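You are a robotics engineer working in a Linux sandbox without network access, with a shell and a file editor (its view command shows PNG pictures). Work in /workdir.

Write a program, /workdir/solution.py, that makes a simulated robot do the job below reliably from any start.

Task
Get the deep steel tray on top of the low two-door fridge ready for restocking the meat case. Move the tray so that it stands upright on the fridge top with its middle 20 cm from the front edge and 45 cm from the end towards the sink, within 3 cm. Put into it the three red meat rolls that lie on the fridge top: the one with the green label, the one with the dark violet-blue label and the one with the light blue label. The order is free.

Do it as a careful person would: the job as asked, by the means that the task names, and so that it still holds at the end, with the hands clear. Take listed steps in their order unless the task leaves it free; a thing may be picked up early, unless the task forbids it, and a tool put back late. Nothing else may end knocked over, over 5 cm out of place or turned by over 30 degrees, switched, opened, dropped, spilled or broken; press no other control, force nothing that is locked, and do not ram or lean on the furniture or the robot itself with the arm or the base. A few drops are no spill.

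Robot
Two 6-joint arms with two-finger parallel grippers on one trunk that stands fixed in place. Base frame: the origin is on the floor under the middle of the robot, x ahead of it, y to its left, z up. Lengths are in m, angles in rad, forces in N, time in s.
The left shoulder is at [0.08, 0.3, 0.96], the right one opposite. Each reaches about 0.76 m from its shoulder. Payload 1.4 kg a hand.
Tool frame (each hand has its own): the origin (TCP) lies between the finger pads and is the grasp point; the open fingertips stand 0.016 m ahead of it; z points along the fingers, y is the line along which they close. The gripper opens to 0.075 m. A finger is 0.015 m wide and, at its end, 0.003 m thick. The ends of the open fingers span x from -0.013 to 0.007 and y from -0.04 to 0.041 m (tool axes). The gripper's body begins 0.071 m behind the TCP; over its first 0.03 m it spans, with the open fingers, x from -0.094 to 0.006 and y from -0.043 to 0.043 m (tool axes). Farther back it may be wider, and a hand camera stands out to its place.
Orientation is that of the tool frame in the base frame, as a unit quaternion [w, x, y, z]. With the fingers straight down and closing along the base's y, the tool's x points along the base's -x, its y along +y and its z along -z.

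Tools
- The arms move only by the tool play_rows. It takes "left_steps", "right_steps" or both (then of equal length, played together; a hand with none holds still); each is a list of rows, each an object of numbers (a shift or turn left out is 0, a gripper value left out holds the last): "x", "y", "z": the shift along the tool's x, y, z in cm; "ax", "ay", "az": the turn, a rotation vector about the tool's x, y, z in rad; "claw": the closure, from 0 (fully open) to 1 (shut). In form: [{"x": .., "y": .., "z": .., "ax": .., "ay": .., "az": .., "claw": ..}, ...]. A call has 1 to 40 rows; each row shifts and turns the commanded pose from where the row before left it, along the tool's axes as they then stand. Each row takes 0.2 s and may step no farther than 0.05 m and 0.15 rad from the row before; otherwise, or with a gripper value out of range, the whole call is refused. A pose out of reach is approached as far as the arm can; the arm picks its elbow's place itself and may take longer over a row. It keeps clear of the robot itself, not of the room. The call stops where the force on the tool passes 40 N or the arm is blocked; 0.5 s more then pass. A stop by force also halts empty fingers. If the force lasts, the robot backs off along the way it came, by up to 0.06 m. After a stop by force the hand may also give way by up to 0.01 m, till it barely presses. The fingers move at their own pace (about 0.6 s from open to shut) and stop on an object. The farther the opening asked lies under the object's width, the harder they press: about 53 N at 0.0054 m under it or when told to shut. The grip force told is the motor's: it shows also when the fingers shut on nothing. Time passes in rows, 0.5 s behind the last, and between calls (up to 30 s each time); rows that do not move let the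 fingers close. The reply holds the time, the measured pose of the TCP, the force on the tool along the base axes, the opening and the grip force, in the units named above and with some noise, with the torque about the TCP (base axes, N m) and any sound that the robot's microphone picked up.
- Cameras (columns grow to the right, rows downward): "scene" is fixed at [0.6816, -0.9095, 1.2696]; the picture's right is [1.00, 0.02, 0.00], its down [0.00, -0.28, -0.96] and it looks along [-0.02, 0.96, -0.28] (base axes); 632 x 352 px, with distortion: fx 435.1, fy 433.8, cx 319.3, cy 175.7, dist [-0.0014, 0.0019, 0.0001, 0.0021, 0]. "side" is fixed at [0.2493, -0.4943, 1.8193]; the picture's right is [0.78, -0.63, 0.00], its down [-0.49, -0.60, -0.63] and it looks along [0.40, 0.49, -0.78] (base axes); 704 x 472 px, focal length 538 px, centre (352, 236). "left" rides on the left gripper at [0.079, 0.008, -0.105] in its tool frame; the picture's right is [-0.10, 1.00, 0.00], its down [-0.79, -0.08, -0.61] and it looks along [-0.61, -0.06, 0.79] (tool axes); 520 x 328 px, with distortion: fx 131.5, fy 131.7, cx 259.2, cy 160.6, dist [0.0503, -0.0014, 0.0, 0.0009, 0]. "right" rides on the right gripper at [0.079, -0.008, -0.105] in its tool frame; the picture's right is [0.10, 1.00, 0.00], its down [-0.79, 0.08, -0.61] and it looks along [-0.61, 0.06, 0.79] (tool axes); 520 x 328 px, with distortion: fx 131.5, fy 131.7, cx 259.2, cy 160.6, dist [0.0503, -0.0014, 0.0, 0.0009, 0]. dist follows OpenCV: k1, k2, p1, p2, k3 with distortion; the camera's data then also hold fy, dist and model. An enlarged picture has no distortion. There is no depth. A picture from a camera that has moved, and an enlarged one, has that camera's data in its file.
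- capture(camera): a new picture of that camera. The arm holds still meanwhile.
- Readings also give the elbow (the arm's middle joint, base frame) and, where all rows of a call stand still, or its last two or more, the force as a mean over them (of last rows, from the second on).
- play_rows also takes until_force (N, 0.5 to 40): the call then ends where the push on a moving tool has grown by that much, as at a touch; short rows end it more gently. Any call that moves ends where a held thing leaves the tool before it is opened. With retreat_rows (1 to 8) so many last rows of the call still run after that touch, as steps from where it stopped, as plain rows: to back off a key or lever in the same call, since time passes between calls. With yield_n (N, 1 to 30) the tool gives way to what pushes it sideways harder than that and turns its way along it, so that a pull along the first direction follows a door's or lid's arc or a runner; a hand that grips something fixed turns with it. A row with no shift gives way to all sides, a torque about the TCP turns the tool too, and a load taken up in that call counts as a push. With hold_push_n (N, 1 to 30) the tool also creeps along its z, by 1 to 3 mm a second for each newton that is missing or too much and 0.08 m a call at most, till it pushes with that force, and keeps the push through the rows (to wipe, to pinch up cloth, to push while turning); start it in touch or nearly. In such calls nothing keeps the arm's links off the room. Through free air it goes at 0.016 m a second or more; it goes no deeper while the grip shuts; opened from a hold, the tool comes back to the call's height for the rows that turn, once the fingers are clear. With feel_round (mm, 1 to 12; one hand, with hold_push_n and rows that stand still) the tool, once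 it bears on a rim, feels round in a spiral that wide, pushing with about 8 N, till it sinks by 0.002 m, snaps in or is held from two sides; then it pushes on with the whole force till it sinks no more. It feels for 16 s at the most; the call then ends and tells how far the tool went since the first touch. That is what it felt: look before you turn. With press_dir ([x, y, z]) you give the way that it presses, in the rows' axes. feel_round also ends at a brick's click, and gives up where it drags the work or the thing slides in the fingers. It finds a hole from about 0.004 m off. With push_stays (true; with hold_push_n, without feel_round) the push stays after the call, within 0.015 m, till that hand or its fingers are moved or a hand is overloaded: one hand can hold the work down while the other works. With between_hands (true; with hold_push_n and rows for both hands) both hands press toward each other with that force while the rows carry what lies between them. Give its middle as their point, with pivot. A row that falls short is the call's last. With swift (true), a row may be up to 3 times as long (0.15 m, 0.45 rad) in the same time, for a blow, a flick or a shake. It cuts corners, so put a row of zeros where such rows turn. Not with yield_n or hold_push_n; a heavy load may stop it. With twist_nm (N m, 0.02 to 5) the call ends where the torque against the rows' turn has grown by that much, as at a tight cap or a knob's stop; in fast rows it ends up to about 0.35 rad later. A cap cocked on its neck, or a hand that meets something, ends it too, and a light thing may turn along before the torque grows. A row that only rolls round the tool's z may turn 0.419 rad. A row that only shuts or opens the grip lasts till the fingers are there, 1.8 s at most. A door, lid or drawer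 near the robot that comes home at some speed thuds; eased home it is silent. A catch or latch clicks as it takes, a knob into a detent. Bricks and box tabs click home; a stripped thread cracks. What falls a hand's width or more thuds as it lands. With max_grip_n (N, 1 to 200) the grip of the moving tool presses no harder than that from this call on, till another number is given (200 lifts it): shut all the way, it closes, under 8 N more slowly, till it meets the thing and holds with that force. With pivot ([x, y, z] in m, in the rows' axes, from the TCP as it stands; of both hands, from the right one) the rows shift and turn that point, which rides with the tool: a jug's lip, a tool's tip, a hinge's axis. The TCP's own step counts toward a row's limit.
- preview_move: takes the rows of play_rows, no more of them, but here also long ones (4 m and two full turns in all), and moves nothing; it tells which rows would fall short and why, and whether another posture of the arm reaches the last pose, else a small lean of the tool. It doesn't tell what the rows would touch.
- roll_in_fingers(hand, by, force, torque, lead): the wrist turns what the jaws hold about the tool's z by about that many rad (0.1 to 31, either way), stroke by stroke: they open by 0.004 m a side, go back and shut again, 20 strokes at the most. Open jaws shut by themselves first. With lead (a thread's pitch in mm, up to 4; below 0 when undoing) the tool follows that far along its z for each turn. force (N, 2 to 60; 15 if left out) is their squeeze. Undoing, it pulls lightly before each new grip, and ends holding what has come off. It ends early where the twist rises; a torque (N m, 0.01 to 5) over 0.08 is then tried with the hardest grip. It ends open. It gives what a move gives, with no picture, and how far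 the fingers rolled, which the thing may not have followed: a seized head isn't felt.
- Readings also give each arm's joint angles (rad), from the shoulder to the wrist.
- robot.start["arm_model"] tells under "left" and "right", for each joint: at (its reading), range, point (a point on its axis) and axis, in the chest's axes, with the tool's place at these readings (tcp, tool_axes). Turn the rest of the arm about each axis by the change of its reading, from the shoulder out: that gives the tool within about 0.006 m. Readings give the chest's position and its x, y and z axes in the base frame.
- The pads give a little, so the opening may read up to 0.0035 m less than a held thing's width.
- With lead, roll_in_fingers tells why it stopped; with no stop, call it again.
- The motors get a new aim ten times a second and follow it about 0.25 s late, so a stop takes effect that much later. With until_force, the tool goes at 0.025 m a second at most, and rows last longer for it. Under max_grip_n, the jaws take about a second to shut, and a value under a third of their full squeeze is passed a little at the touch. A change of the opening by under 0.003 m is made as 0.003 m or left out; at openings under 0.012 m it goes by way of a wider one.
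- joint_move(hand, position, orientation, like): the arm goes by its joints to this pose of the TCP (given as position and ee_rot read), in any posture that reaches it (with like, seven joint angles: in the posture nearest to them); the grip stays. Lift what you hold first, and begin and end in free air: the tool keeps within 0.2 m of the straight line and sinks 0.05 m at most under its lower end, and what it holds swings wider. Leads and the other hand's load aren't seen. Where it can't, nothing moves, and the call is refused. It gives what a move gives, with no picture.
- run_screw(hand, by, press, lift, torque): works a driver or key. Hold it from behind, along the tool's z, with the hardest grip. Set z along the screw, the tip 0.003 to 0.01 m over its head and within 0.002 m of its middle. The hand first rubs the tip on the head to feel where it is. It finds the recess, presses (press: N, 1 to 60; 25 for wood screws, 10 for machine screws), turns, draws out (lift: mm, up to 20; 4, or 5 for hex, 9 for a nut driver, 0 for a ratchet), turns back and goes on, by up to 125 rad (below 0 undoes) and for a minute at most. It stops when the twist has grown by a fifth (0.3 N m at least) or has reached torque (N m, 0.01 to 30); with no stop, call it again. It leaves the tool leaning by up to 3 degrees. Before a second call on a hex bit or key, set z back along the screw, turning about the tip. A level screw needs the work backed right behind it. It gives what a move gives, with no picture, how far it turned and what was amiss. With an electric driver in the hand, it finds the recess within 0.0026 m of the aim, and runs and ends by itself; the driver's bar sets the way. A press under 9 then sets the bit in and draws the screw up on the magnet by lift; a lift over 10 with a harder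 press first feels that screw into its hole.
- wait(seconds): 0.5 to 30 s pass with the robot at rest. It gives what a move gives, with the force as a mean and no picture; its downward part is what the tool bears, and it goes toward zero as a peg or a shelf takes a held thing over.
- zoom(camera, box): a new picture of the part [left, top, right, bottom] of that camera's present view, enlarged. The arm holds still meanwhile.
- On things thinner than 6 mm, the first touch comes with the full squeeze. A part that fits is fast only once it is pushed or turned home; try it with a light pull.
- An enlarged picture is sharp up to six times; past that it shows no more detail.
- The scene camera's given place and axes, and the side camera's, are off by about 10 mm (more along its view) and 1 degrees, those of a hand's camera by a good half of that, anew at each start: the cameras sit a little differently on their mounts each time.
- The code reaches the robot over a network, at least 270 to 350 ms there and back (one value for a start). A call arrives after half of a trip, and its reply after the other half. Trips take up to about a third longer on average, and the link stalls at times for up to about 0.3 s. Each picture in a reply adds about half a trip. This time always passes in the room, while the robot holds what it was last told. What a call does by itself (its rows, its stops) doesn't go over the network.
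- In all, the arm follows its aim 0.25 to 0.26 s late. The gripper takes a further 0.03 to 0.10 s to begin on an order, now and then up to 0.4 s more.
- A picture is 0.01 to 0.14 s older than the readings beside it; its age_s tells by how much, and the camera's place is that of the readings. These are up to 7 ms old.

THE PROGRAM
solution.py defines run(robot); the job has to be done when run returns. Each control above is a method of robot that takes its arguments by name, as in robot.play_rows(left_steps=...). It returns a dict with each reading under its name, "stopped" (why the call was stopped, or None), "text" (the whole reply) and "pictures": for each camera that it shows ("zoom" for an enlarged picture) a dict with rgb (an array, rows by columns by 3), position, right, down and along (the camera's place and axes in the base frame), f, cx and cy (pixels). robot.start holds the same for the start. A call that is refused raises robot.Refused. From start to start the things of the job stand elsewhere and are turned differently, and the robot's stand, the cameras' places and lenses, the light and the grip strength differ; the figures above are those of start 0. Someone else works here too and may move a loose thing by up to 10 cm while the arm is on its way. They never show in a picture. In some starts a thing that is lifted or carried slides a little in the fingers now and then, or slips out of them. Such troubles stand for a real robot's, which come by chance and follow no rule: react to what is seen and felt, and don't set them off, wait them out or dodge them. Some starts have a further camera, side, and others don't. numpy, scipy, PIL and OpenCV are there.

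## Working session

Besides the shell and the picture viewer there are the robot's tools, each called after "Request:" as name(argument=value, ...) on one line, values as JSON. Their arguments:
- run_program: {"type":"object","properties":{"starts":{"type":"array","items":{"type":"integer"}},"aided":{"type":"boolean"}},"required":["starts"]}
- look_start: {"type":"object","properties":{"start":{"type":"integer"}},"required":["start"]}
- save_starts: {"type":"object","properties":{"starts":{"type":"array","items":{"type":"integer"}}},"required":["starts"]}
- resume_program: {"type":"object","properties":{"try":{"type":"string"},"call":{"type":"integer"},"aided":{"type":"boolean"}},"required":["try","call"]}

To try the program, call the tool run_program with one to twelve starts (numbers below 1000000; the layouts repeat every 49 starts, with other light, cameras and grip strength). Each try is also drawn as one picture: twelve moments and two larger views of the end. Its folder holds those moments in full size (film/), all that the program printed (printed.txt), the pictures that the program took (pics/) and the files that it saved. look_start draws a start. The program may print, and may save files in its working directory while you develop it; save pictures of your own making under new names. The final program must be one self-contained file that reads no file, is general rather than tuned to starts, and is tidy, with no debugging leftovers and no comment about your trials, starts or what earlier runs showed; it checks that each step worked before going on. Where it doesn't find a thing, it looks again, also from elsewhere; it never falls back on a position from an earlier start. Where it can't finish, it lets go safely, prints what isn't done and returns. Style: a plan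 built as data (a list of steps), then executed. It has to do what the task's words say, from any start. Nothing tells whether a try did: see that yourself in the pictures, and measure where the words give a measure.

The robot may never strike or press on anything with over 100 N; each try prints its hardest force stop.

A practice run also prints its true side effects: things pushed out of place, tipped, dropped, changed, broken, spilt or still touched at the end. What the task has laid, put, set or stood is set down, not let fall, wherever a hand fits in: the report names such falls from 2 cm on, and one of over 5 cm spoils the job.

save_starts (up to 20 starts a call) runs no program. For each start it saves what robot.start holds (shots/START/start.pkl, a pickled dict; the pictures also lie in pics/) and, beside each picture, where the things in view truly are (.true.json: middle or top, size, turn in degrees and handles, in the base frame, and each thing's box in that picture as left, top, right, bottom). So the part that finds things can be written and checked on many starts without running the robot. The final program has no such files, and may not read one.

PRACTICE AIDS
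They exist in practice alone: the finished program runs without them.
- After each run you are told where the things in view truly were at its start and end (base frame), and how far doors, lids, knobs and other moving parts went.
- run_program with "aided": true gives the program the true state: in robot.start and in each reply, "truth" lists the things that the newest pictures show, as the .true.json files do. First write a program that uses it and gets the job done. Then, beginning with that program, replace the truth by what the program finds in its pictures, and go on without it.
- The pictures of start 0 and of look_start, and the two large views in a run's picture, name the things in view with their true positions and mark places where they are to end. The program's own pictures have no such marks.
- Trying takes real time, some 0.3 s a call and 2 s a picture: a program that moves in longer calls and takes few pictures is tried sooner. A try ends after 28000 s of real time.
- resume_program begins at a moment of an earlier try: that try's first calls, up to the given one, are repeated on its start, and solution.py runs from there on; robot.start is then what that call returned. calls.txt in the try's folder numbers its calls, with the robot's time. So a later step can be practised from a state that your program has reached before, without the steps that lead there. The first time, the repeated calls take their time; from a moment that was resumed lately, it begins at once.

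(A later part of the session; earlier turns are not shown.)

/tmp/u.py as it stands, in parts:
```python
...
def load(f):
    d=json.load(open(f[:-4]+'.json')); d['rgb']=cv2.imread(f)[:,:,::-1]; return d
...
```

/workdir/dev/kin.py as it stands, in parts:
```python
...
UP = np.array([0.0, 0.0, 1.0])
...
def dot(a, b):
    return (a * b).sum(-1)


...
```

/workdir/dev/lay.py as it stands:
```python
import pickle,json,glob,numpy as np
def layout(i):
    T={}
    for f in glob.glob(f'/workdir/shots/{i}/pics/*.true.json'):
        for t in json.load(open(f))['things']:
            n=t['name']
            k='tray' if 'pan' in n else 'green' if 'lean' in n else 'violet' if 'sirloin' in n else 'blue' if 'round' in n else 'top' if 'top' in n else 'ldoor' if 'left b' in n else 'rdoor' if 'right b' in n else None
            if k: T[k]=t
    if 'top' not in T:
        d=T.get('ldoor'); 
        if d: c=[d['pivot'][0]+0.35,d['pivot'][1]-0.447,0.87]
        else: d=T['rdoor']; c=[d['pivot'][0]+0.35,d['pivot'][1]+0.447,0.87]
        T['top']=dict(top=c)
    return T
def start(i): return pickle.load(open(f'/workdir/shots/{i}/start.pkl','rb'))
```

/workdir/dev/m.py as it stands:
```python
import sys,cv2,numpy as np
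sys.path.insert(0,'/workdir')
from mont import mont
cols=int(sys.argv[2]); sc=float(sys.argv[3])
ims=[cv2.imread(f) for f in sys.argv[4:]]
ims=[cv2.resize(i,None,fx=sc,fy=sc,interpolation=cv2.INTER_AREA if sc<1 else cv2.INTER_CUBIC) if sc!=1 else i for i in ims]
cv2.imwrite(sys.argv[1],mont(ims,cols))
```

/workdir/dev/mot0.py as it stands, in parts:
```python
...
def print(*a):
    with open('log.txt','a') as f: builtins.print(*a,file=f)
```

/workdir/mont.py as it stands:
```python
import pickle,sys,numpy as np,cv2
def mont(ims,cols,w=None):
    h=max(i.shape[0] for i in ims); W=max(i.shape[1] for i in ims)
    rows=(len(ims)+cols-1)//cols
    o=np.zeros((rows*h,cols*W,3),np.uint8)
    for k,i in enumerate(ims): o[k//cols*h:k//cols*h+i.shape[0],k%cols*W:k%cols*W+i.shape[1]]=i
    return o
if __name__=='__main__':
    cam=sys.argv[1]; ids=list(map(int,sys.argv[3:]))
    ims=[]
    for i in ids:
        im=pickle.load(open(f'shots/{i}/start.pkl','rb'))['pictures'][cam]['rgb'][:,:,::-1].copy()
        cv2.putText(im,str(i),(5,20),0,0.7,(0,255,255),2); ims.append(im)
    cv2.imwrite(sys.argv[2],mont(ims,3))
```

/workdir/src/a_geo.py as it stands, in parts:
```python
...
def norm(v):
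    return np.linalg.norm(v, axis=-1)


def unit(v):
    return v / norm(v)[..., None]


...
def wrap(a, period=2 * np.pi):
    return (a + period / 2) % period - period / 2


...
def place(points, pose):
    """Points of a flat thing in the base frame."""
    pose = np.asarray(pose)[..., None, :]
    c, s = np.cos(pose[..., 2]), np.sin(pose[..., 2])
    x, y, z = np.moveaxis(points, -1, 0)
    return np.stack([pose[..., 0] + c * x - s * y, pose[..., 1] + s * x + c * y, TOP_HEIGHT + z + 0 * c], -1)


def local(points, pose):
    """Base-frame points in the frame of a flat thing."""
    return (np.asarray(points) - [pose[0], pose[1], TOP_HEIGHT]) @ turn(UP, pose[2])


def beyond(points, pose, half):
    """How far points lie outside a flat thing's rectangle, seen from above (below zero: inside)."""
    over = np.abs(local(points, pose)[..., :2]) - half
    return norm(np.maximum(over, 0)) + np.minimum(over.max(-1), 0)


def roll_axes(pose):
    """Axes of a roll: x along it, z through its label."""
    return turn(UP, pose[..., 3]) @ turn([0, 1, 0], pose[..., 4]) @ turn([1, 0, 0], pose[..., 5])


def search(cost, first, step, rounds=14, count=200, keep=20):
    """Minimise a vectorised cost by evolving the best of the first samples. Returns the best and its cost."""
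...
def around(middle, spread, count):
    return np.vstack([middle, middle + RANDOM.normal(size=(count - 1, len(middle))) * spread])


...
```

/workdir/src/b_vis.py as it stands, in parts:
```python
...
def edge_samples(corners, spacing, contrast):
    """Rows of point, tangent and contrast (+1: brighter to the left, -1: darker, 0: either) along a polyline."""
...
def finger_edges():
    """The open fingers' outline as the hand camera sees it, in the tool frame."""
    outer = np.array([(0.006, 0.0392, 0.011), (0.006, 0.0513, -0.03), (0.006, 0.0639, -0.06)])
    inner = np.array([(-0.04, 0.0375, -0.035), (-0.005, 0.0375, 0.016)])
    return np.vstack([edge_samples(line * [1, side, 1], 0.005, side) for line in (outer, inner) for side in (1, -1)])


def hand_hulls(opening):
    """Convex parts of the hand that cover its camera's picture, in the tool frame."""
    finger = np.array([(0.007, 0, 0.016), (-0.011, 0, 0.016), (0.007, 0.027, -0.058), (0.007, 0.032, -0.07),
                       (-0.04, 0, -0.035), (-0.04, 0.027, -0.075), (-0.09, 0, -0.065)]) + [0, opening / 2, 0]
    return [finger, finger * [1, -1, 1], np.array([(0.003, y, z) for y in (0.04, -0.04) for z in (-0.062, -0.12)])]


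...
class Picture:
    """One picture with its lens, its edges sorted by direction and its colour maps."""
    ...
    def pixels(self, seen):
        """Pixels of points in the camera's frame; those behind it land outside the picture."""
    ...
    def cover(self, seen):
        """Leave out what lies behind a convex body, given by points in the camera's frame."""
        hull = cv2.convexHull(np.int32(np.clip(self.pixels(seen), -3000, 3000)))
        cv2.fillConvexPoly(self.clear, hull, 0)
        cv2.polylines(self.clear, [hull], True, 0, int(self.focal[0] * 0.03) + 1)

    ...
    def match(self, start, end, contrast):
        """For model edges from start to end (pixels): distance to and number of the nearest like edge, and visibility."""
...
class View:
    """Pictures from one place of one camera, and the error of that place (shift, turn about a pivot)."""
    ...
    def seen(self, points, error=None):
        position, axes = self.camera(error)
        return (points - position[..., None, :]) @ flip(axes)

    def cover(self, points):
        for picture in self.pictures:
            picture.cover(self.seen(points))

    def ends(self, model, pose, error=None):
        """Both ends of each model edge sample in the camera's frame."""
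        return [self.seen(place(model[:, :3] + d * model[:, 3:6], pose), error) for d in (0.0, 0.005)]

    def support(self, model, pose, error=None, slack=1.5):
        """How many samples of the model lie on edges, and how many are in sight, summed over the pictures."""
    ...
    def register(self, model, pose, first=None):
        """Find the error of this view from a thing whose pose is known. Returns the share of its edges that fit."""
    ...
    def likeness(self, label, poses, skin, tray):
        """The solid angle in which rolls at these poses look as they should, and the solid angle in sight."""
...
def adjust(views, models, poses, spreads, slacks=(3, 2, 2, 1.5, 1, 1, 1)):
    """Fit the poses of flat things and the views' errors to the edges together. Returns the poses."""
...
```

View /tmp/m.png

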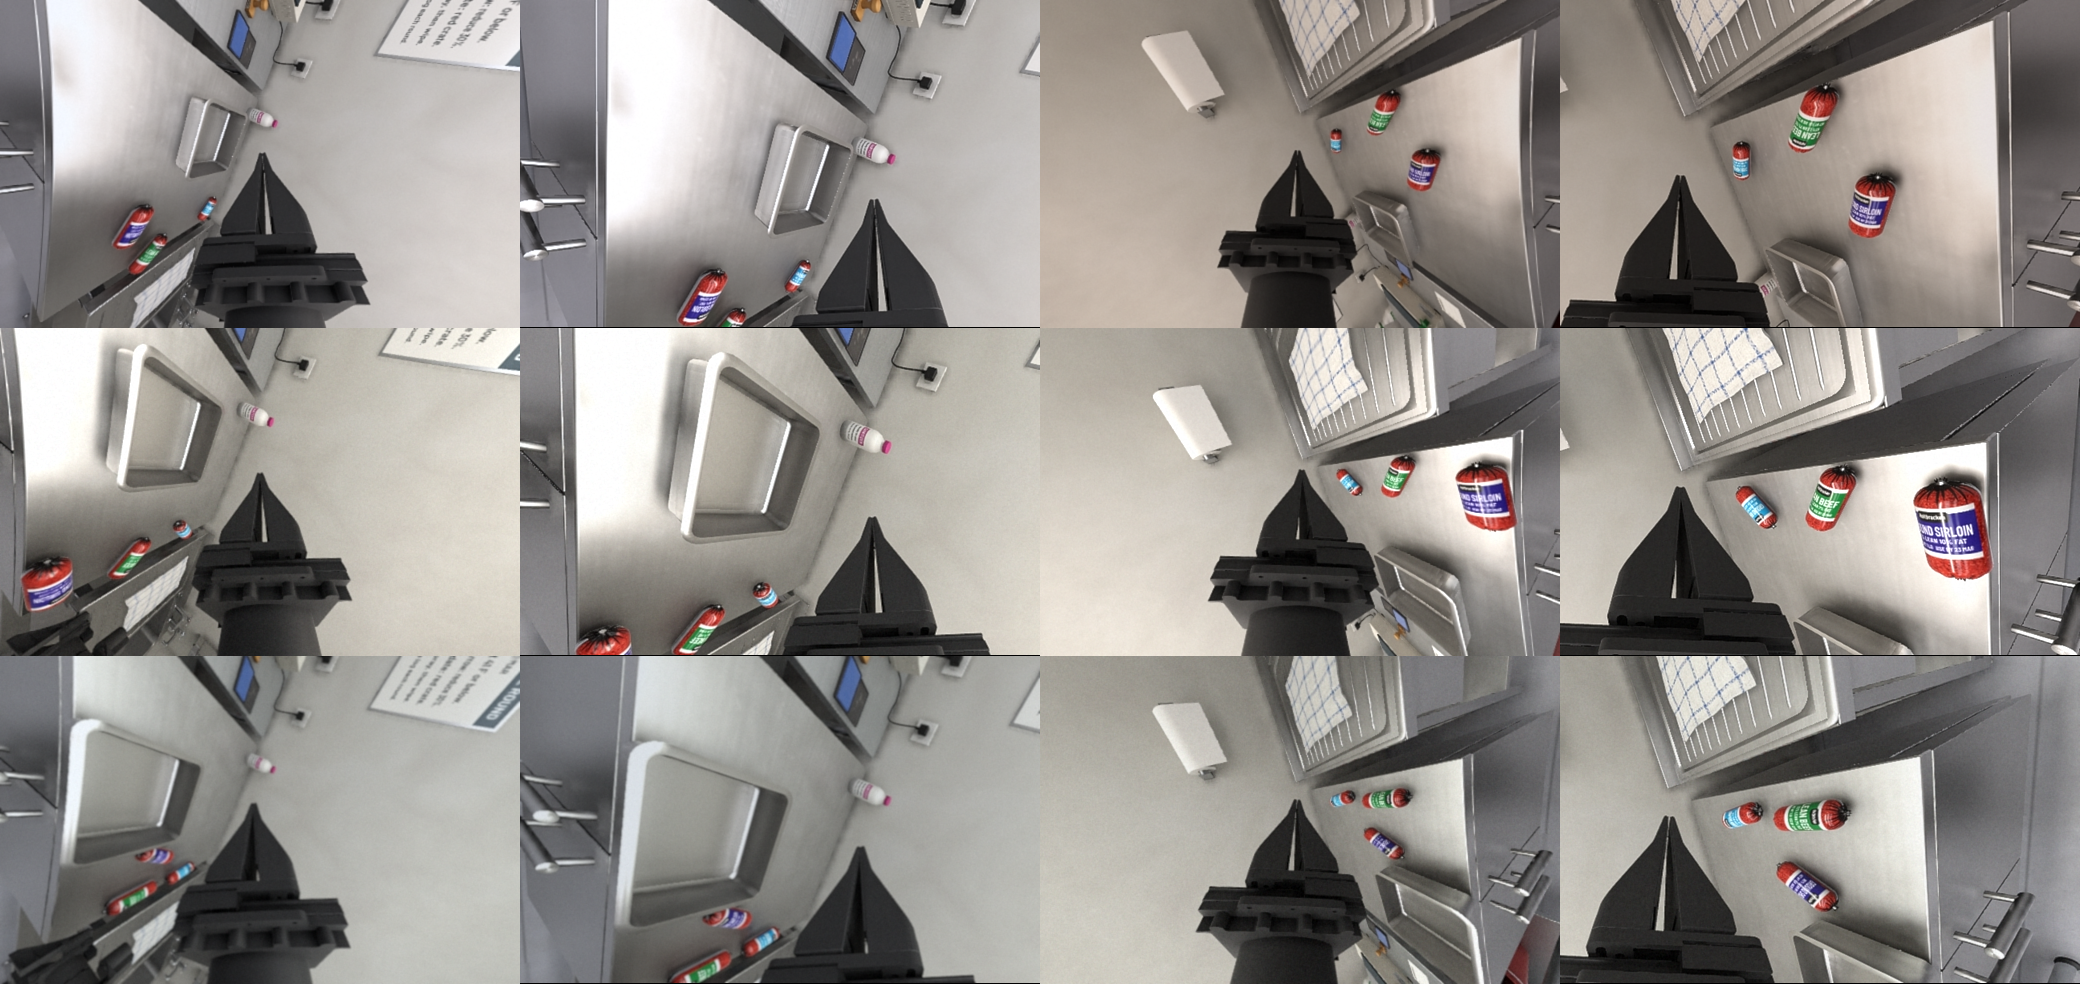

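```bash
cd /workdir; cat > src/c_scene.py <<'E'
class Scene:
    """Where the fridge top, the tray and the rolls are believed to be."""

    def __init__(self):
        self.top, self.tray, self.rolls = None, None, {}

    def spot(self, offset):
        """The pose at an offset from the middle of the fridge top, square to it."""
        return np.r_[place(np.r_[offset, 0][None], self.top)[0, :2], self.top[2]]

    def in_tray(self, pose):
        return beyond(pose[:3], self.tray, TRAY_HALF) < -ROLL_RADIUS and pose[2] < TOP_HEIGHT + TRAY_HEIGHT

    def find_top(self, views):
        """Try a grid of places before the robot, letting each view's error take its best value for each."""
        grid = np.array([(x, y, 0) for x in np.arange(0.52, 0.92, 0.02) for y in np.arange(-0.3, 0.46, 0.02)])
        votes = 0
        for view in views:
            errors = around(view.error, view.spread * 0.7, 60)
            votes = votes + np.max([view.support(TOP_EDGES[::2], grid, error, 5.0)[0] for error in errors], 0)
        trials = []
        for _ in range(4):
            pose = grid[votes.argmax()]
            votes[norm(grid - pose) < 0.035] = 0
            for view in views:
                view.error = np.zeros(6)
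                view.register(TOP_EDGES, pose)
            for _ in range(2):
                pose = adjust(views, [TOP_EDGES], [pose * [1, 1, 0]], [(0.05, 0.05, 0.02)])[0]
            found, total = sum(view.support(TOP_EDGES, pose) for view in views)
            unlikely = 0.5 * sum(dot(view.error, view.error / view.spread ** 2) for view in views)
            trials.append((found - unlikely, found / total, pose, [view.error for view in views]))
        _, share, pose, errors = max(trials, key=lambda trial: trial[0])
        for view, error in zip(views, errors):
            view.error = error
        return pose if share > 0.3 else None

    def find_tray(self, views):
        def cost(poses, slack):
            return -sum(view.support(TRAY_EDGES, poses, None, slack)[0] for view in views)

        room = np.r_[TOP_HALF - 0.08, np.pi / 2]
        first = self.top + RANDOM.uniform(-room, room, (9000, 3)) * np.where(RANDOM.random((9000, 1)) < 0.5, [1, 1, 0.1], 1)
        starts = [search(partial(cost, slack=4.0), part, [0.03, 0.03, 0.2], rounds=8, count=100)[0] for part in np.array_split(first, 3)]
        pose = search(partial(cost, slack=1.5), np.vstack([around(start, [0.008, 0.008, 0.04], 100) for start in starts]), [0.01, 0.01, 0.05], rounds=8)[0]
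        pose[2] = wrap(pose[2], np.pi)
        found, total = max((view.support(TRAY_EDGES, pose) for view in views), key=lambda support: support[0])
        return pose if found > 0.3 * max(total, len(TRAY_EDGES) * 0.7) else None

    def fit_roll(self, views, label, first, step, anchor, spread):
        """The roll's pose that suits the pictures best, beginning with the first samples, and how well it suits them."""
        whole = [len(view.pictures) * 0.0093 / norm(anchor[:3] - view.position) ** 2 for view in views]

        def cost(poses, skin):
            fit = sum(view.likeness(label, poses, skin, self.tray)[0] for view in views) / sum(whole)
            return 0.002 * (((poses - anchor) / spread) ** 2).sum(-1) - fit

        pose = search(partial(cost, skin=COARSE_SKIN), first, step, rounds=12)[0]
        pose = search(partial(cost, skin=FINE_SKIN), around(pose, step / 6, 80), step / 4, rounds=10, count=60, keep=10)[0]
        found, total = sum(view.likeness(label, pose[None], FINE_SKIN, self.tray)[:, 0] for view in views)
        return pose, found / max(total, 0.3 * max(whole))

    def find_roll(self, views, label):
        height = TOP_HEIGHT + ROLL_RADIUS
        spots = np.vstack([view.spots(label, height + 0.02, 2000 // len(views)) for view in views])
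        spots = spots[beyond(spots, self.top, TOP_HALF) < 0.02][:, :2]
        if not len(spots):
            return None
        first = around(np.r_[0, 0, height, 0, 0, 0], [0.02, 0.02, 0.002, 9, 0.01, 0.8], 2500)
        first[:, :2] += RANDOM.choice(spots, len(first))
        anchor = np.r_[np.median(spots, 0), height, 0, 0, 0]
        pose, fit = self.fit_roll(views, label, first, np.array([0.03, 0.03, 0.003, 0.6, 0.02, 0.8]), anchor, [9, 9, 0.003, 99, 0.02, 9])
        return pose if fit > 0.15 else None

    def update(self, views):
        """Find everything in the views. Returns the names of what isn't found."""
        if self.top is None:
            top, spread = self.find_top(views), (0.05, 0.05, 0.01)
            if top is None:
                return ["the fridge top"]
            self.top = top
        else:
            views, spread = [view for view in views if view.register(TOP_EDGES, self.top) > 0.25], (1e-4, 1e-4, 1e-4)
        tray = self.find_tray(views) if views else None
        if tray is None:
            return ["the tray"]
        self.top, self.tray = adjust(views, [TOP_EDGES, TRAY_EDGES], [self.top, tray], [spread, (0.05, 0.05, 0.3)])
        found = {label: self.find_roll(views, label) for label in LABEL_HUES}
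        self.rolls.update({label: pose for label, pose in found.items() if pose is not None})
        return [f"the roll with the {label} label" for label, pose in found.items() if pose is None]


E
cat > dev/t1.py <<'E'
import sys,glob,pickle,time; sys.path.insert(0,'/workdir/dev');sys.path.insert(0,'/workdir')
from lay import *
from mont import mont
for f in('a_geo','b_vis','c_scene'): exec(compile(open(f'/workdir/src/{f}.py').read(),f,'exec'))
np.set_printoptions(precision=1,suppress=True,linewidth=170)
NAME={'green':'green','violet-blue':'violet','light blue':'blue'}
def pose(r,h):
    w,x,y,z=r[h+'_ee_rot'];return np.array(r[h+'_position']),Rotation.from_quat([x,y,z,w]).as_matrix()
def cam(d): return np.array(d['position']),np.array([d['right'],d['down'],d['along']])
def mount(d,p,R):
    c,A=cam(d);c=R.T@(c-p)+TOP_HEIGHT*UP;v=View([Picture(d)],c,A@R,c,(0.004,0.001));s=v.register(finger_edges(),np.zeros(3));return v.error[:3],s
def view(ds,p,R,off,opening):
    c,A=cam(ds[0]);v=View([Picture(d) for d in ds],c+R@off,A,p,(0.006,0.045))
    for H in hand_hulls(opening): v.cover(p+H@R.T)
    return v
def draw(view,pic,S,k=2):
    im=pic.rgb[:,:,::-1].copy();im[pic.clear==0]=im[pic.clear==0]//2+[60,0,0]
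    im=cv2.resize(im,None,fx=k,fy=k,interpolation=cv2.INTER_CUBIC)
    dot_=lambda u,c:cv2.circle(im,tuple(((u+0.5)*k*16-8).astype(int).tolist()),14,c,-1,cv2.LINE_AA,4)
    for m,p in((TOP_EDGES,S.top),(TRAY_EDGES,S.tray)):
        if p is None: continue
        a,b=map(pic.pixels,view.ends(m,np.array(p)));d,_,vis=pic.match(a,b,m[:,6])
        for u,dd,v in zip(a,d,vis):
            if v: dot_(u,(0,255,0) if dd<1.5 else (0,0,255))
    for l,p in S.rolls.items():
        X=FINE_SKIN.points@roll_axes(p).T+p[:3];u=pic.pixels(view.seen(X)).clip(-3000,3000)
        cv2.polylines(im,[cv2.convexHull(((u+.5)*k*16-8).astype(np.int32))],True,(0,255,255),1,cv2.LINE_AA,4)
        for s in(-.0515,.0305):
            for a in np.radians(np.arange(-90,91,15)):
                n=roll_axes(p)@[0,np.sin(a),np.cos(a)];x=p[:3]+roll_axes(p)[:,0]*s+n*ROLL_RADIUS
                if n@(view.position-x)>0: dot_(pic.pixels(view.seen(x[None]))[0].clip(-999,999),(255,0,255))
    return im
def one(d,kinds):
    i=int(d.split('start')[1]);T=layout(i);o=pickle.load(open(d+'/data.pkl','rb'));V=[];t=time.time();ms=''
    for h in('left','right'):
        off,s=mount(o[h]['open'],*pose(o[h]['r0'],h));ms+=f'{s:.2f} '
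        V.append(view([o[h][k] for k in kinds],*pose(o[h]['r'],h),off,0))
    S=Scene();miss=S.update(V);t=time.time()-t
    e=S.top-[*T['top']['top'][:2],0];sh=lambda p:(local(np.r_[p[:2],0],S.top)[:2]+T['top']['top'][:2])
    s=f"{i:2d} {t:.0f}s {miss} {ms} top{e*[1e3,1e3,57]} "+' '.join('%.2f'%np.divide(*v.support(TOP_EDGES,S.top)) for v in V)
    if S.tray is not None: s+=f" tray{(sh(S.tray)-T['tray']['centre'][:2])*1e3}{np.degrees(S.tray[2]-S.top[2]):.1f} "+' '.join('%.2f'%np.divide(*v.support(TRAY_EDGES,S.tray)) for v in V)
    for l,p in S.rolls.items(): s+=f" {l[0]}{np.r_[(sh(p)-T[NAME[l]]['centre'][:2])*1e3,np.degrees(wrap(p[3]-np.radians(T[NAME[l]]['yaw']),np.pi)),np.degrees(p[5])].round().astype(int)}{np.divide(*sum(v.likeness(l,p[None],FINE_SKIN,S.tray)[:,0] for v in V)):.2f}"
    print(s,flush=True)
    cv2.imwrite(f'/tmp/v{i}.png',mont([draw(v,v.pictures[-1],S) for v in V],2))
if __name__=='__main__':
    from multiprocessing import Pool
    cv2.setNumThreads(1)
    Pool(2).starmap(one,[(d,sys.argv[1].split(',')) for d in sorted(glob.glob('/workdir/runs/011_*'))])
E
export OMP_NUM_THREADS=1 OPENBLAS_NUM_THREADS=1; python3 dev/t1.py wide
```

```text
23 4s ['the roll with the green label', 'the roll with the light blue label'] 0.90 0.90  top[11.6 35.6 -0.4] 0.61 0.71 tray[ -5.2 -17.7]-0.3 0.74 0.35 v[-3  1  0 27]0.28
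16 5s ['the roll with the green label', 'the roll with the light blue label'] 0.88 0.85  top[-7.2  6.5  0.7] 0.68 0.66 tray[8.6 7.8]-0.6 0.67 0.65 v[ 7 -2  0  9]0.24
26 4s [] 0.90 0.88  top[10.4 -2.7 -0. ] 0.73 0.86 tray[-4.7  1.2]-0.3 0.76 0.71 g[-3 -1  0 30]0.16 v[-1  1  1 23]0.23 l[ 6 -5 -5 25]0.17
22 5s ['the roll with the light blue label'] 0.89 0.93  top[-7.7  3.6  0.1] 0.76 0.77 tray[ 7.5 -3.5]-0.4 0.74 0.75 g[ 8 -3 -1  0]0.20 v[ 7 -6  0 29]0.29
 3 5s ['the roll with the green label', 'the roll with the light blue label'] 0.91 0.90  top[-4.6 15.4  1.6] 0.74 0.70 tray[ 9.9 -2.5]-0.3 0.70 0.61 v[ 0 -1  1 38]0.19
37 5s ['the roll with the light blue label'] 0.89 0.92  top[11.4  0.7  0. ] 0.65 0.68 tray[-4.   1.5]0.1 0.67 0.69 g[-4 -1 -1 21]0.18 v[-1 -1  1 -2]0.30
32 5s [] 0.88 0.93  top[-6.7  3.7  0.3] 0.71 0.64 tray[ 9.5 -2.2]-0.8 0.68 0.68 g[ 9 -4  1 22]0.15 v[11 -5  1 29]0.28 l[10 -5 -1 12]0.17
40 4s [] 0.91 0.89  top[12.3 -8.7  0.1] 0.60 0.78 tray[-0.4  3.5]-0.7 0.65 0.70 g[ 0 -1  1 25]0.16 v[-1  1  2 29]0.19 l[22 -2  0 14]0.23
44 4s ['the roll with the green label', 'the roll with the light blue label'] 0.90 0.88  top[13.6 -1.   0.2] 0.53 0.78 tray[-1.4  7.7]1.5 0.68 0.65 v[ 3 11 -3 36]0.24
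48 4s ['the roll with the green label'] 0.91 0.91  top[2.7 2.3 0.6] 0.67 0.73 tray[-0.4  1.1]-0.2 0.68 0.71 v[ 1  2 -1 32]0.26 l[10 -4  0 21]0.19
46 4s ['the roll with the violet-blue label'] 0.91 0.92  top[-5.6  7.9  0.7] 0.65 0.78 tray[-0.6 -1.6]-0.5 0.56 0.65 g[ 1  1 -1 33]0.18 l[ 5 -1  2  2]0.22
 8 4s [] 0.92 0.91  top[-5.   6.   0.5] 0.71 0.69 tray[ 8.2 -1.5]-0.5 0.70 0.72 g[ 9 -4  1 14]0.23 v[10 -5  1 19]0.23 l[14 -7 -1 22]0.20
```

```bash
cd /workdir; python3 dev/m.py /tmp/m.png 1 1 /tmp/v23.png /tmp/v8.png
```

```text
(no output)
```

View /tmp/m.png

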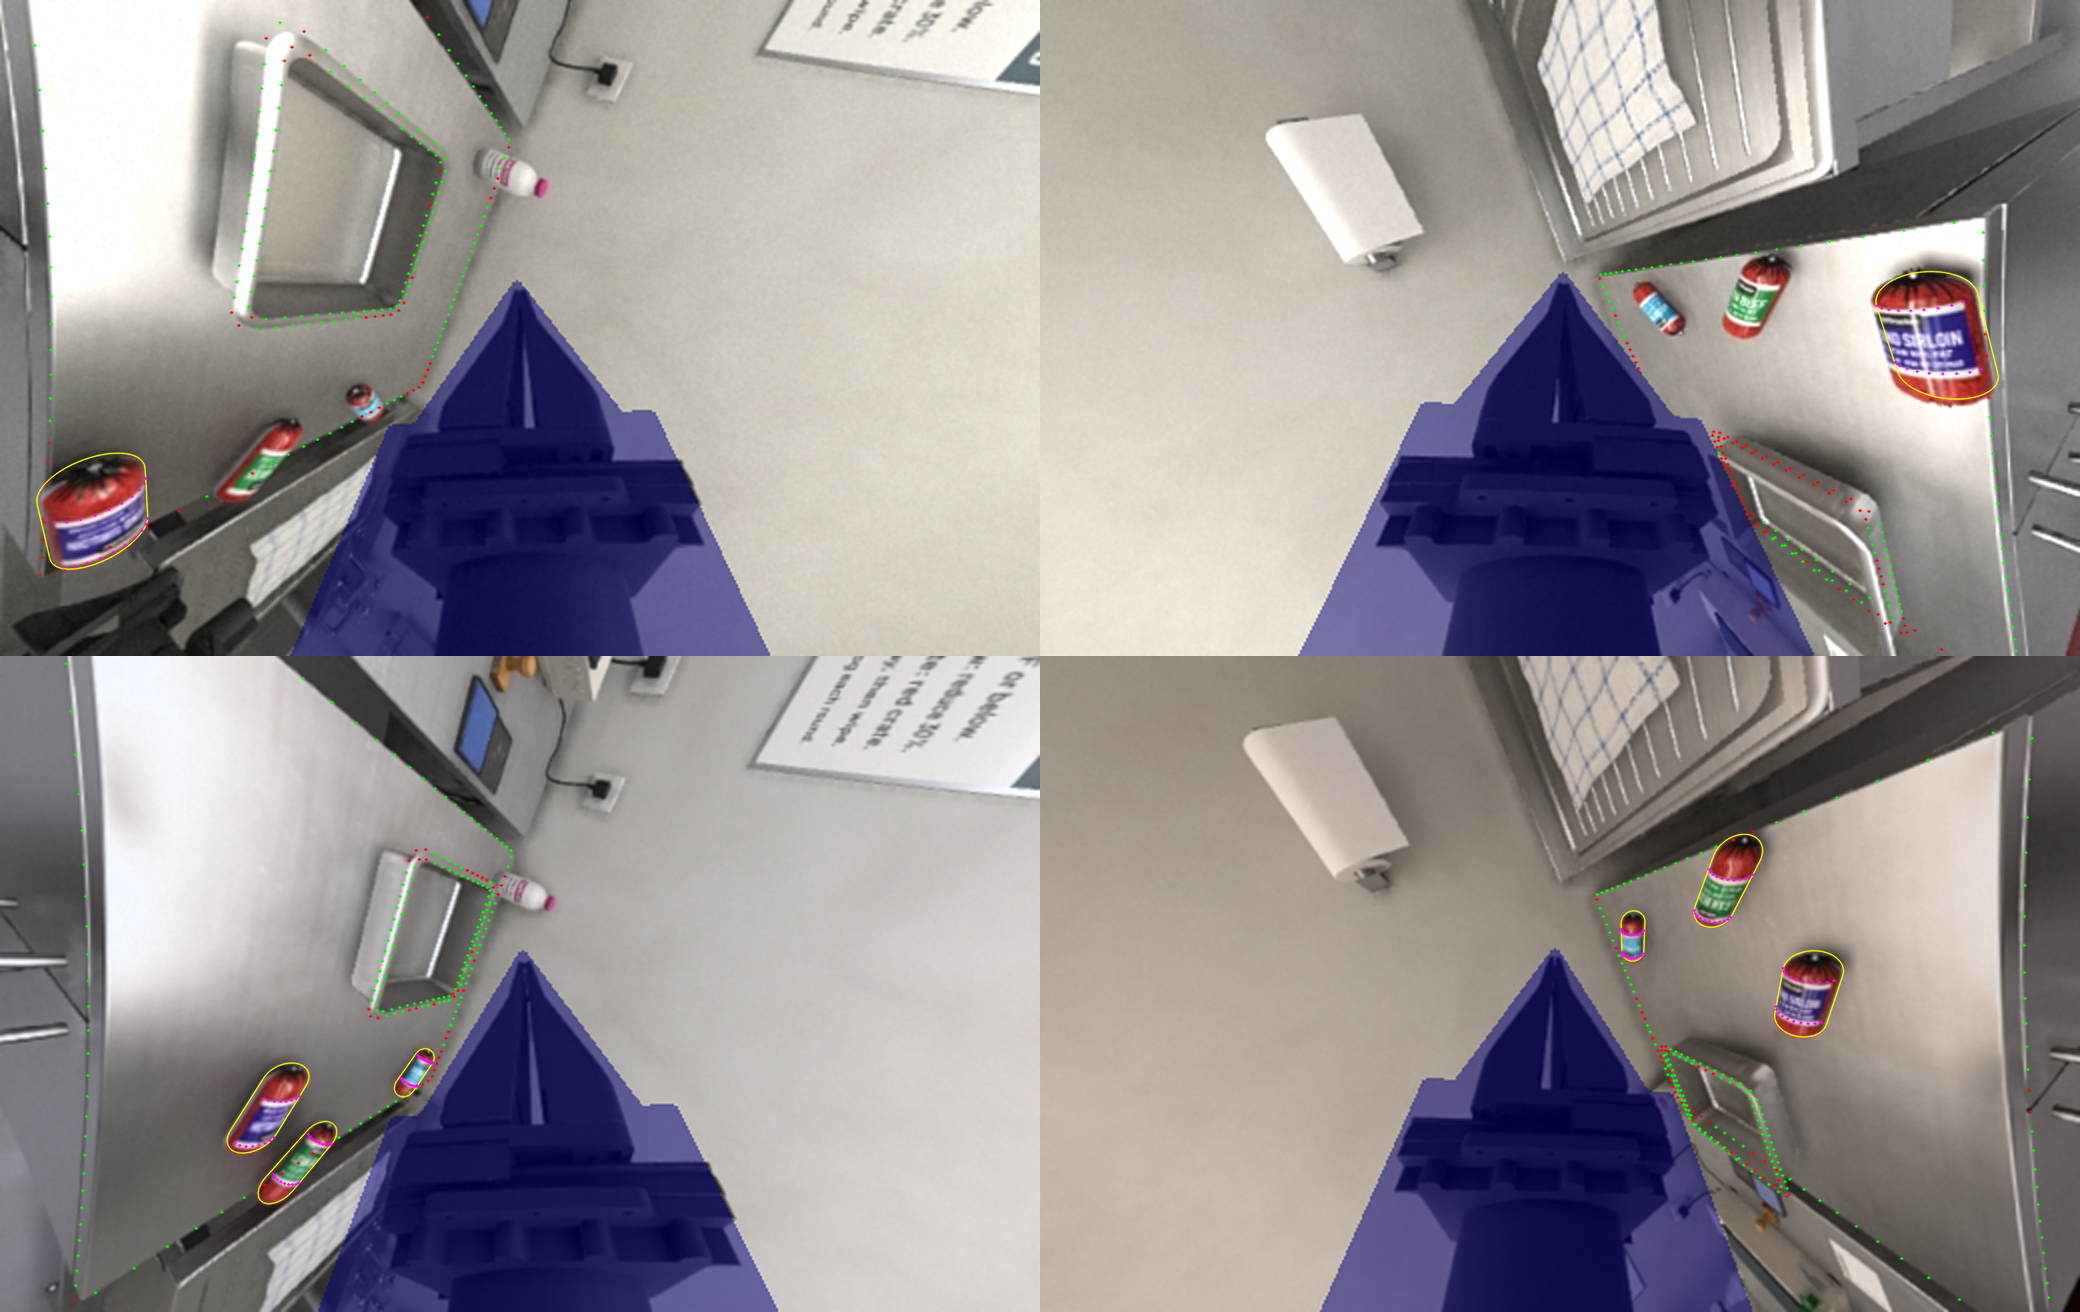

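```bash
cd /workdir; cat > /tmp/lip.py <<'E'
import sys; sys.path.insert(0,'/workdir/dev')
from t1 import *
Z=np.arange(0.012,-0.09,-0.003);acc={1:0,-1:0};N=0;CAL={}
for d in sorted(glob.glob('/workdir/runs/011_*')):
    i=int(d.split('start')[1]);T=layout(i);o=pickle.load(open(d+'/data.pkl','rb'))
    top=np.r_[T['top']['top'][:2],0];tray=np.r_[T['tray']['centre'][:2],np.radians(T['tray']['yaw']+90)]
    tr=TRAY_EDGES.copy();tr[:,:3]=local(place(tr[:,:3],tray),top);M=np.vstack([TOP_EDGES[TOP_EDGES[:,0]>-.349],tr])
    s=''
    for h in('left','right'):
        off,_=mount(o[h]['open'],*pose(o[h]['r0'],h));v=view([o[h]['wide'],o[h]['zoom']],*pose(o[h]['r'],h),off,0)
        sh=v.register(M,top);adjust([v],[M],[top],[(1e-5,)*3]);s+=f' {sh:.2f}{v.error*np.repeat([1e3,57],3)}';CAL[i,h]=(off,v.error)
        for c in acc:
            acc[c]=acc[c]+np.array([np.divide(*v.support(edge_samples(np.array([[-.35,.4,z],[-.35,-.4,z]]),.01,c),top,None,1.)+[0,1e-6]) for z in Z])/24
    print(i,s)
for z,a,b in zip(Z,acc[1],acc[-1]): print(f'{z:.3f} {a:.2f} {b:.2f}',end=' | ')
pickle.dump(CAL,open('/tmp/cal2.pkl','wb'))
E
export OMP_NUM_THREADS=1 OPENBLAS_NUM_THREADS=1; python3 /tmp/lip.py; python3 -c "
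import cv2,glob
a=cv2.imread('/workdir/runs/004_start0/pics/016_zoom.png');cv2.imwrite('/tmp/m.png',a)"
```

```text
16  0.70[ 5.3 -2.4 -7.9 -2.4  1.5 -1.4] 0.68[ 1.9  0.6 -2.6 -0.2  1.1  0.5]
22  0.75[ 3.3  1.7 -6.6 -0.5  2.5 -0.7] 0.73[-0.9 -2.9  3.7 -1.4  0.2  2.2]
23  0.78[-4.2 -2.1  1.6 -2.  -2.1 -0.1] 0.36[-1.1  1.8  3.5  8.5  1.   3.1]
26  0.77[-3.2 -0.6  5.7  0.3 -2.5  1.2] 0.81[-0.5 -0.8 -1.   0.   1.   1.9]
3  0.73[  4.6  -1.9 -10.6  -2.2   1.7  -1.1] 0.73[-2.2 -1.8  4.  -2.  -1.5  0.1]
32  0.74[-1.1  1.   0.1  1.2  0.2 -2. ] 0.71[-5.4 -3.4  5.1  1.4 -5.5 -0.1]
37  0.68[-5.7 -1.2  4.7 -0.9 -1.6 -1.3] 0.70[-2.  -1.7  3.3 -2.2  1.  -0.6]
40  0.74[-3.1  3.2  5.4  2.9 -0.7 -0. ] 0.76[ 4.3  0.8 -5.9 -1.   3.8  0.6]
44  0.68[-8.1 -0.6 10.2 -0.6 -4.7  0.5] 0.71[-1.1 -1.7 -3.8  0.3  2.  -0.1]
46  0.69[-1.  -1.4 -4.9 -1.5 -0.3  0.5] 0.72[ 0.1 -0.8  2.8 -4.   1.4  0.5]
48  0.72[-2.8  1.   0.6  0.5 -0.3 -0.7] 0.67[-1.6 -1.7  3.8 -0.5 -0.6  0.9]
8  0.71[ 3.8 -1.7 -4.5  0.7  1.9 -0.9] 0.71[-3.1 -2.8 -0.5  1.6 -0.7 -0. ]
0.012 0.39 0.20 | 0.009 0.32 0.21 | 0.006 0.27 0.20 | 0.003 0.22 0.17 | 0.000 0.17 0.14 | -0.003 0.14 0.12 | -0.006 0.12 0.12 | -0.009 0.11 0.14 | -0.012 0.13 0.19 | -0.015 0.17 0.28 | -0.018 0.22 0.36 | -0.021 0.29 0.40 | -0.024 0.35 0.40 | -0.027 0.41 0.36 | -0.030 0.43 0.32 | -0.033 0.41 0.30 | -0.036 0.36 0.28 | -0.039 0.32 0.24 | -0.042 0.26 0.19 | -0.045 0.21 0.15 | -0.048 0.17 0.11 | -0.051 0.13 0.08 | -0.054 0.10 0.06 | -0.057 0.08 0.05 | -0.060 0.07 0.04 | -0.063 0.06 0.04 | -0.066 0.06 0.03 | -0.069 0.06 0.03 | -0.072 0.06 0.03 | -0.075 0.06 0.02 | -0.078 0.06 0.02 | -0.081 0.06 0.02 | -0.084 0.06 0.02 | -0.087 0.06 0.03 | 
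```

```bash
cd /workdir; cat > /tmp/lip2.py <<'E'
import sys; sys.path.insert(0,'/workdir/dev')
from t1 import *
CAL=pickle.load(open('/tmp/cal2.pkl','rb'));ims=[]
for d in sorted(glob.glob('/workdir/runs/011_*')):
    i=int(d.split('start')[1]);T=layout(i);o=pickle.load(open(d+'/data.pkl','rb'))
    top=np.r_[T['top']['top'][:2],0]
    for h in('left','right'):
        v=view([o[h]['wide']],*pose(o[h]['r'],h),CAL[i,h][0],0);v.error=CAL[i,h][1];P=v.pictures[0]
        x,y=np.meshgrid(np.arange(-.39,-.32,.0005),np.arange(-.45,.45,.003))
        u=P.pixels(v.seen(place(np.stack([x,y,0*x],-1).reshape(-1,3),top))).reshape(*x.shape,2).astype(np.float32)
        im=cv2.remap(P.rgb[:,:,::-1].copy(),u[...,0],u[...,1],cv2.INTER_CUBIC);im[::10,80]=(0,0,255);cv2.putText(im,f'{i}{h[0]} {top[0]-.35:.2f}',(0,12),0,.45,(0,255,0));ims.append(im)
cv2.imwrite('/tmp/m.png',mont(ims,12))
E
python3 /tmp/lip2.py
```

```text
(no output)
```

View /tmp/m.png

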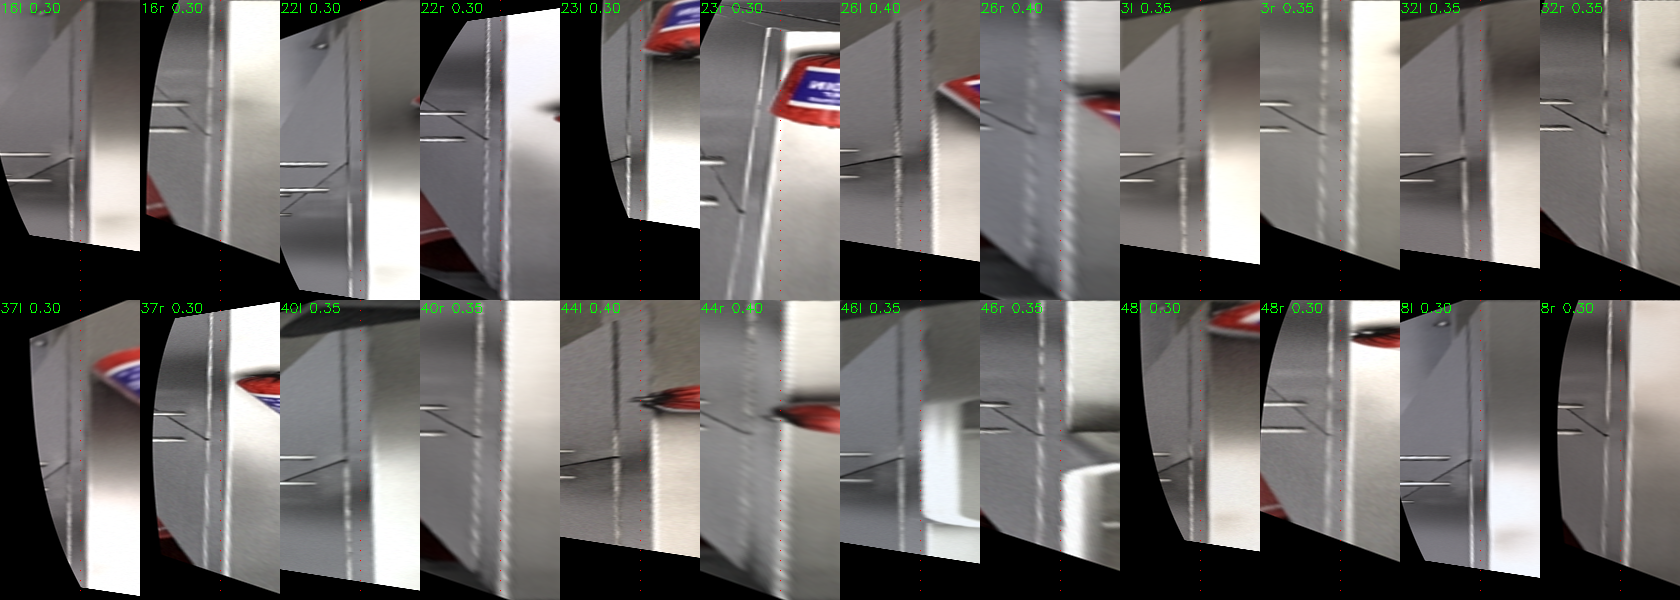

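```bash
cd /workdir; cat > /tmp/tex.py <<'E'
import sys; sys.path.insert(0,'/workdir/dev')
from t1 import *
CAL=pickle.load(open('/tmp/cal2.pkl','rb'))
t=np.arange(-100,100.1,.4)/1000;ph=np.radians(np.arange(-150,150,.75));T_,PH=np.meshgrid(t,ph);a=np.sign(T_)*np.clip((np.abs(T_)-ROLL_HALF)/ROLL_RADIUS,0,1.57)
Nn=np.stack([np.sin(a),np.cos(a)*np.sin(PH),np.cos(a)*np.cos(PH)],-1);X=Nn*ROLL_RADIUS+np.clip(T_,-ROLL_HALF,ROLL_HALF)[...,None]*[1,0,0]
acc={l:[0,1e-9] for l in NAME}
for i in range(0,40):
    T=layout(i);s=start(i);S=Scene()
    for c in('scene','side'):
      d=s['pictures'][c];p,A=cam(d);v=View([Picture(d)],p,A,p,(.01,.01))
      for l in NAME:
        k=T[NAME[l]];c0=np.array(k['centre'])
        if norm(c0-p)/d['f']>.0021: continue
        an=np.r_[c0,np.radians(k['yaw']),0,0];st=np.array([.015,.015,.01,.01,.001,.001])
        first=around(an,st,600);first[::2,3]+=np.pi
        q,fit=S.fit_roll([v],l,first,st,an,[.03,.03,.02,99,.002,.002])
        if fit<.17: continue
        W=X@roll_axes(q).T+q[:3];w=np.maximum(dot(Nn@roll_axes(q).T,unit(p-W))-.2,0)**2
        u=v.pictures[0].pixels(v.seen(W)).astype(np.float32)
        acc[l][0]=acc[l][0]+cv2.remap(d['rgb'][:,:,::-1].copy(),u[...,0],u[...,1],cv2.INTER_CUBIC)*w[...,None];acc[l][1]=acc[l][1]+w[...,None]
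        if i<6: print(i,c,l,round(np.degrees(wrap(q[3]-an[3]))),round(fit,2))
ims=[]
for l,(m,w) in acc.items():
    im=np.uint8(np.clip(m/w*1.2,0,255))
    for k in range(-80,81,20): cv2.putText(im,str(k),(int((k+100)*2.5)-8,12),0,.4,(0,255,0));im[14:22,int((k+100)*2.5)]=(0,255,0)
    for k in range(-120,140,20): y=int((k+150)/.75);im[y,::6]=(0,255,0);cv2.putText(im,str(k),(0,y),0,.4,(0,255,255))
    ims.append(im)
cv2.imwrite('/tmp/m.png',mont(ims,3))
E
export OMP_NUM_THREADS=1 OPENBLAS_NUM_THREADS=1; time python3 /tmp/tex.py | tr '\n' ';'
```

```text
0 scene light blue -1 0.34;0 side green 0 0.26;0 side violet-blue 1 0.2;0 side light blue 1 0.42;5 scene light blue 0 0.39;
real	0m12.713s
user	0m10.601s
sys	0m0.338s
```

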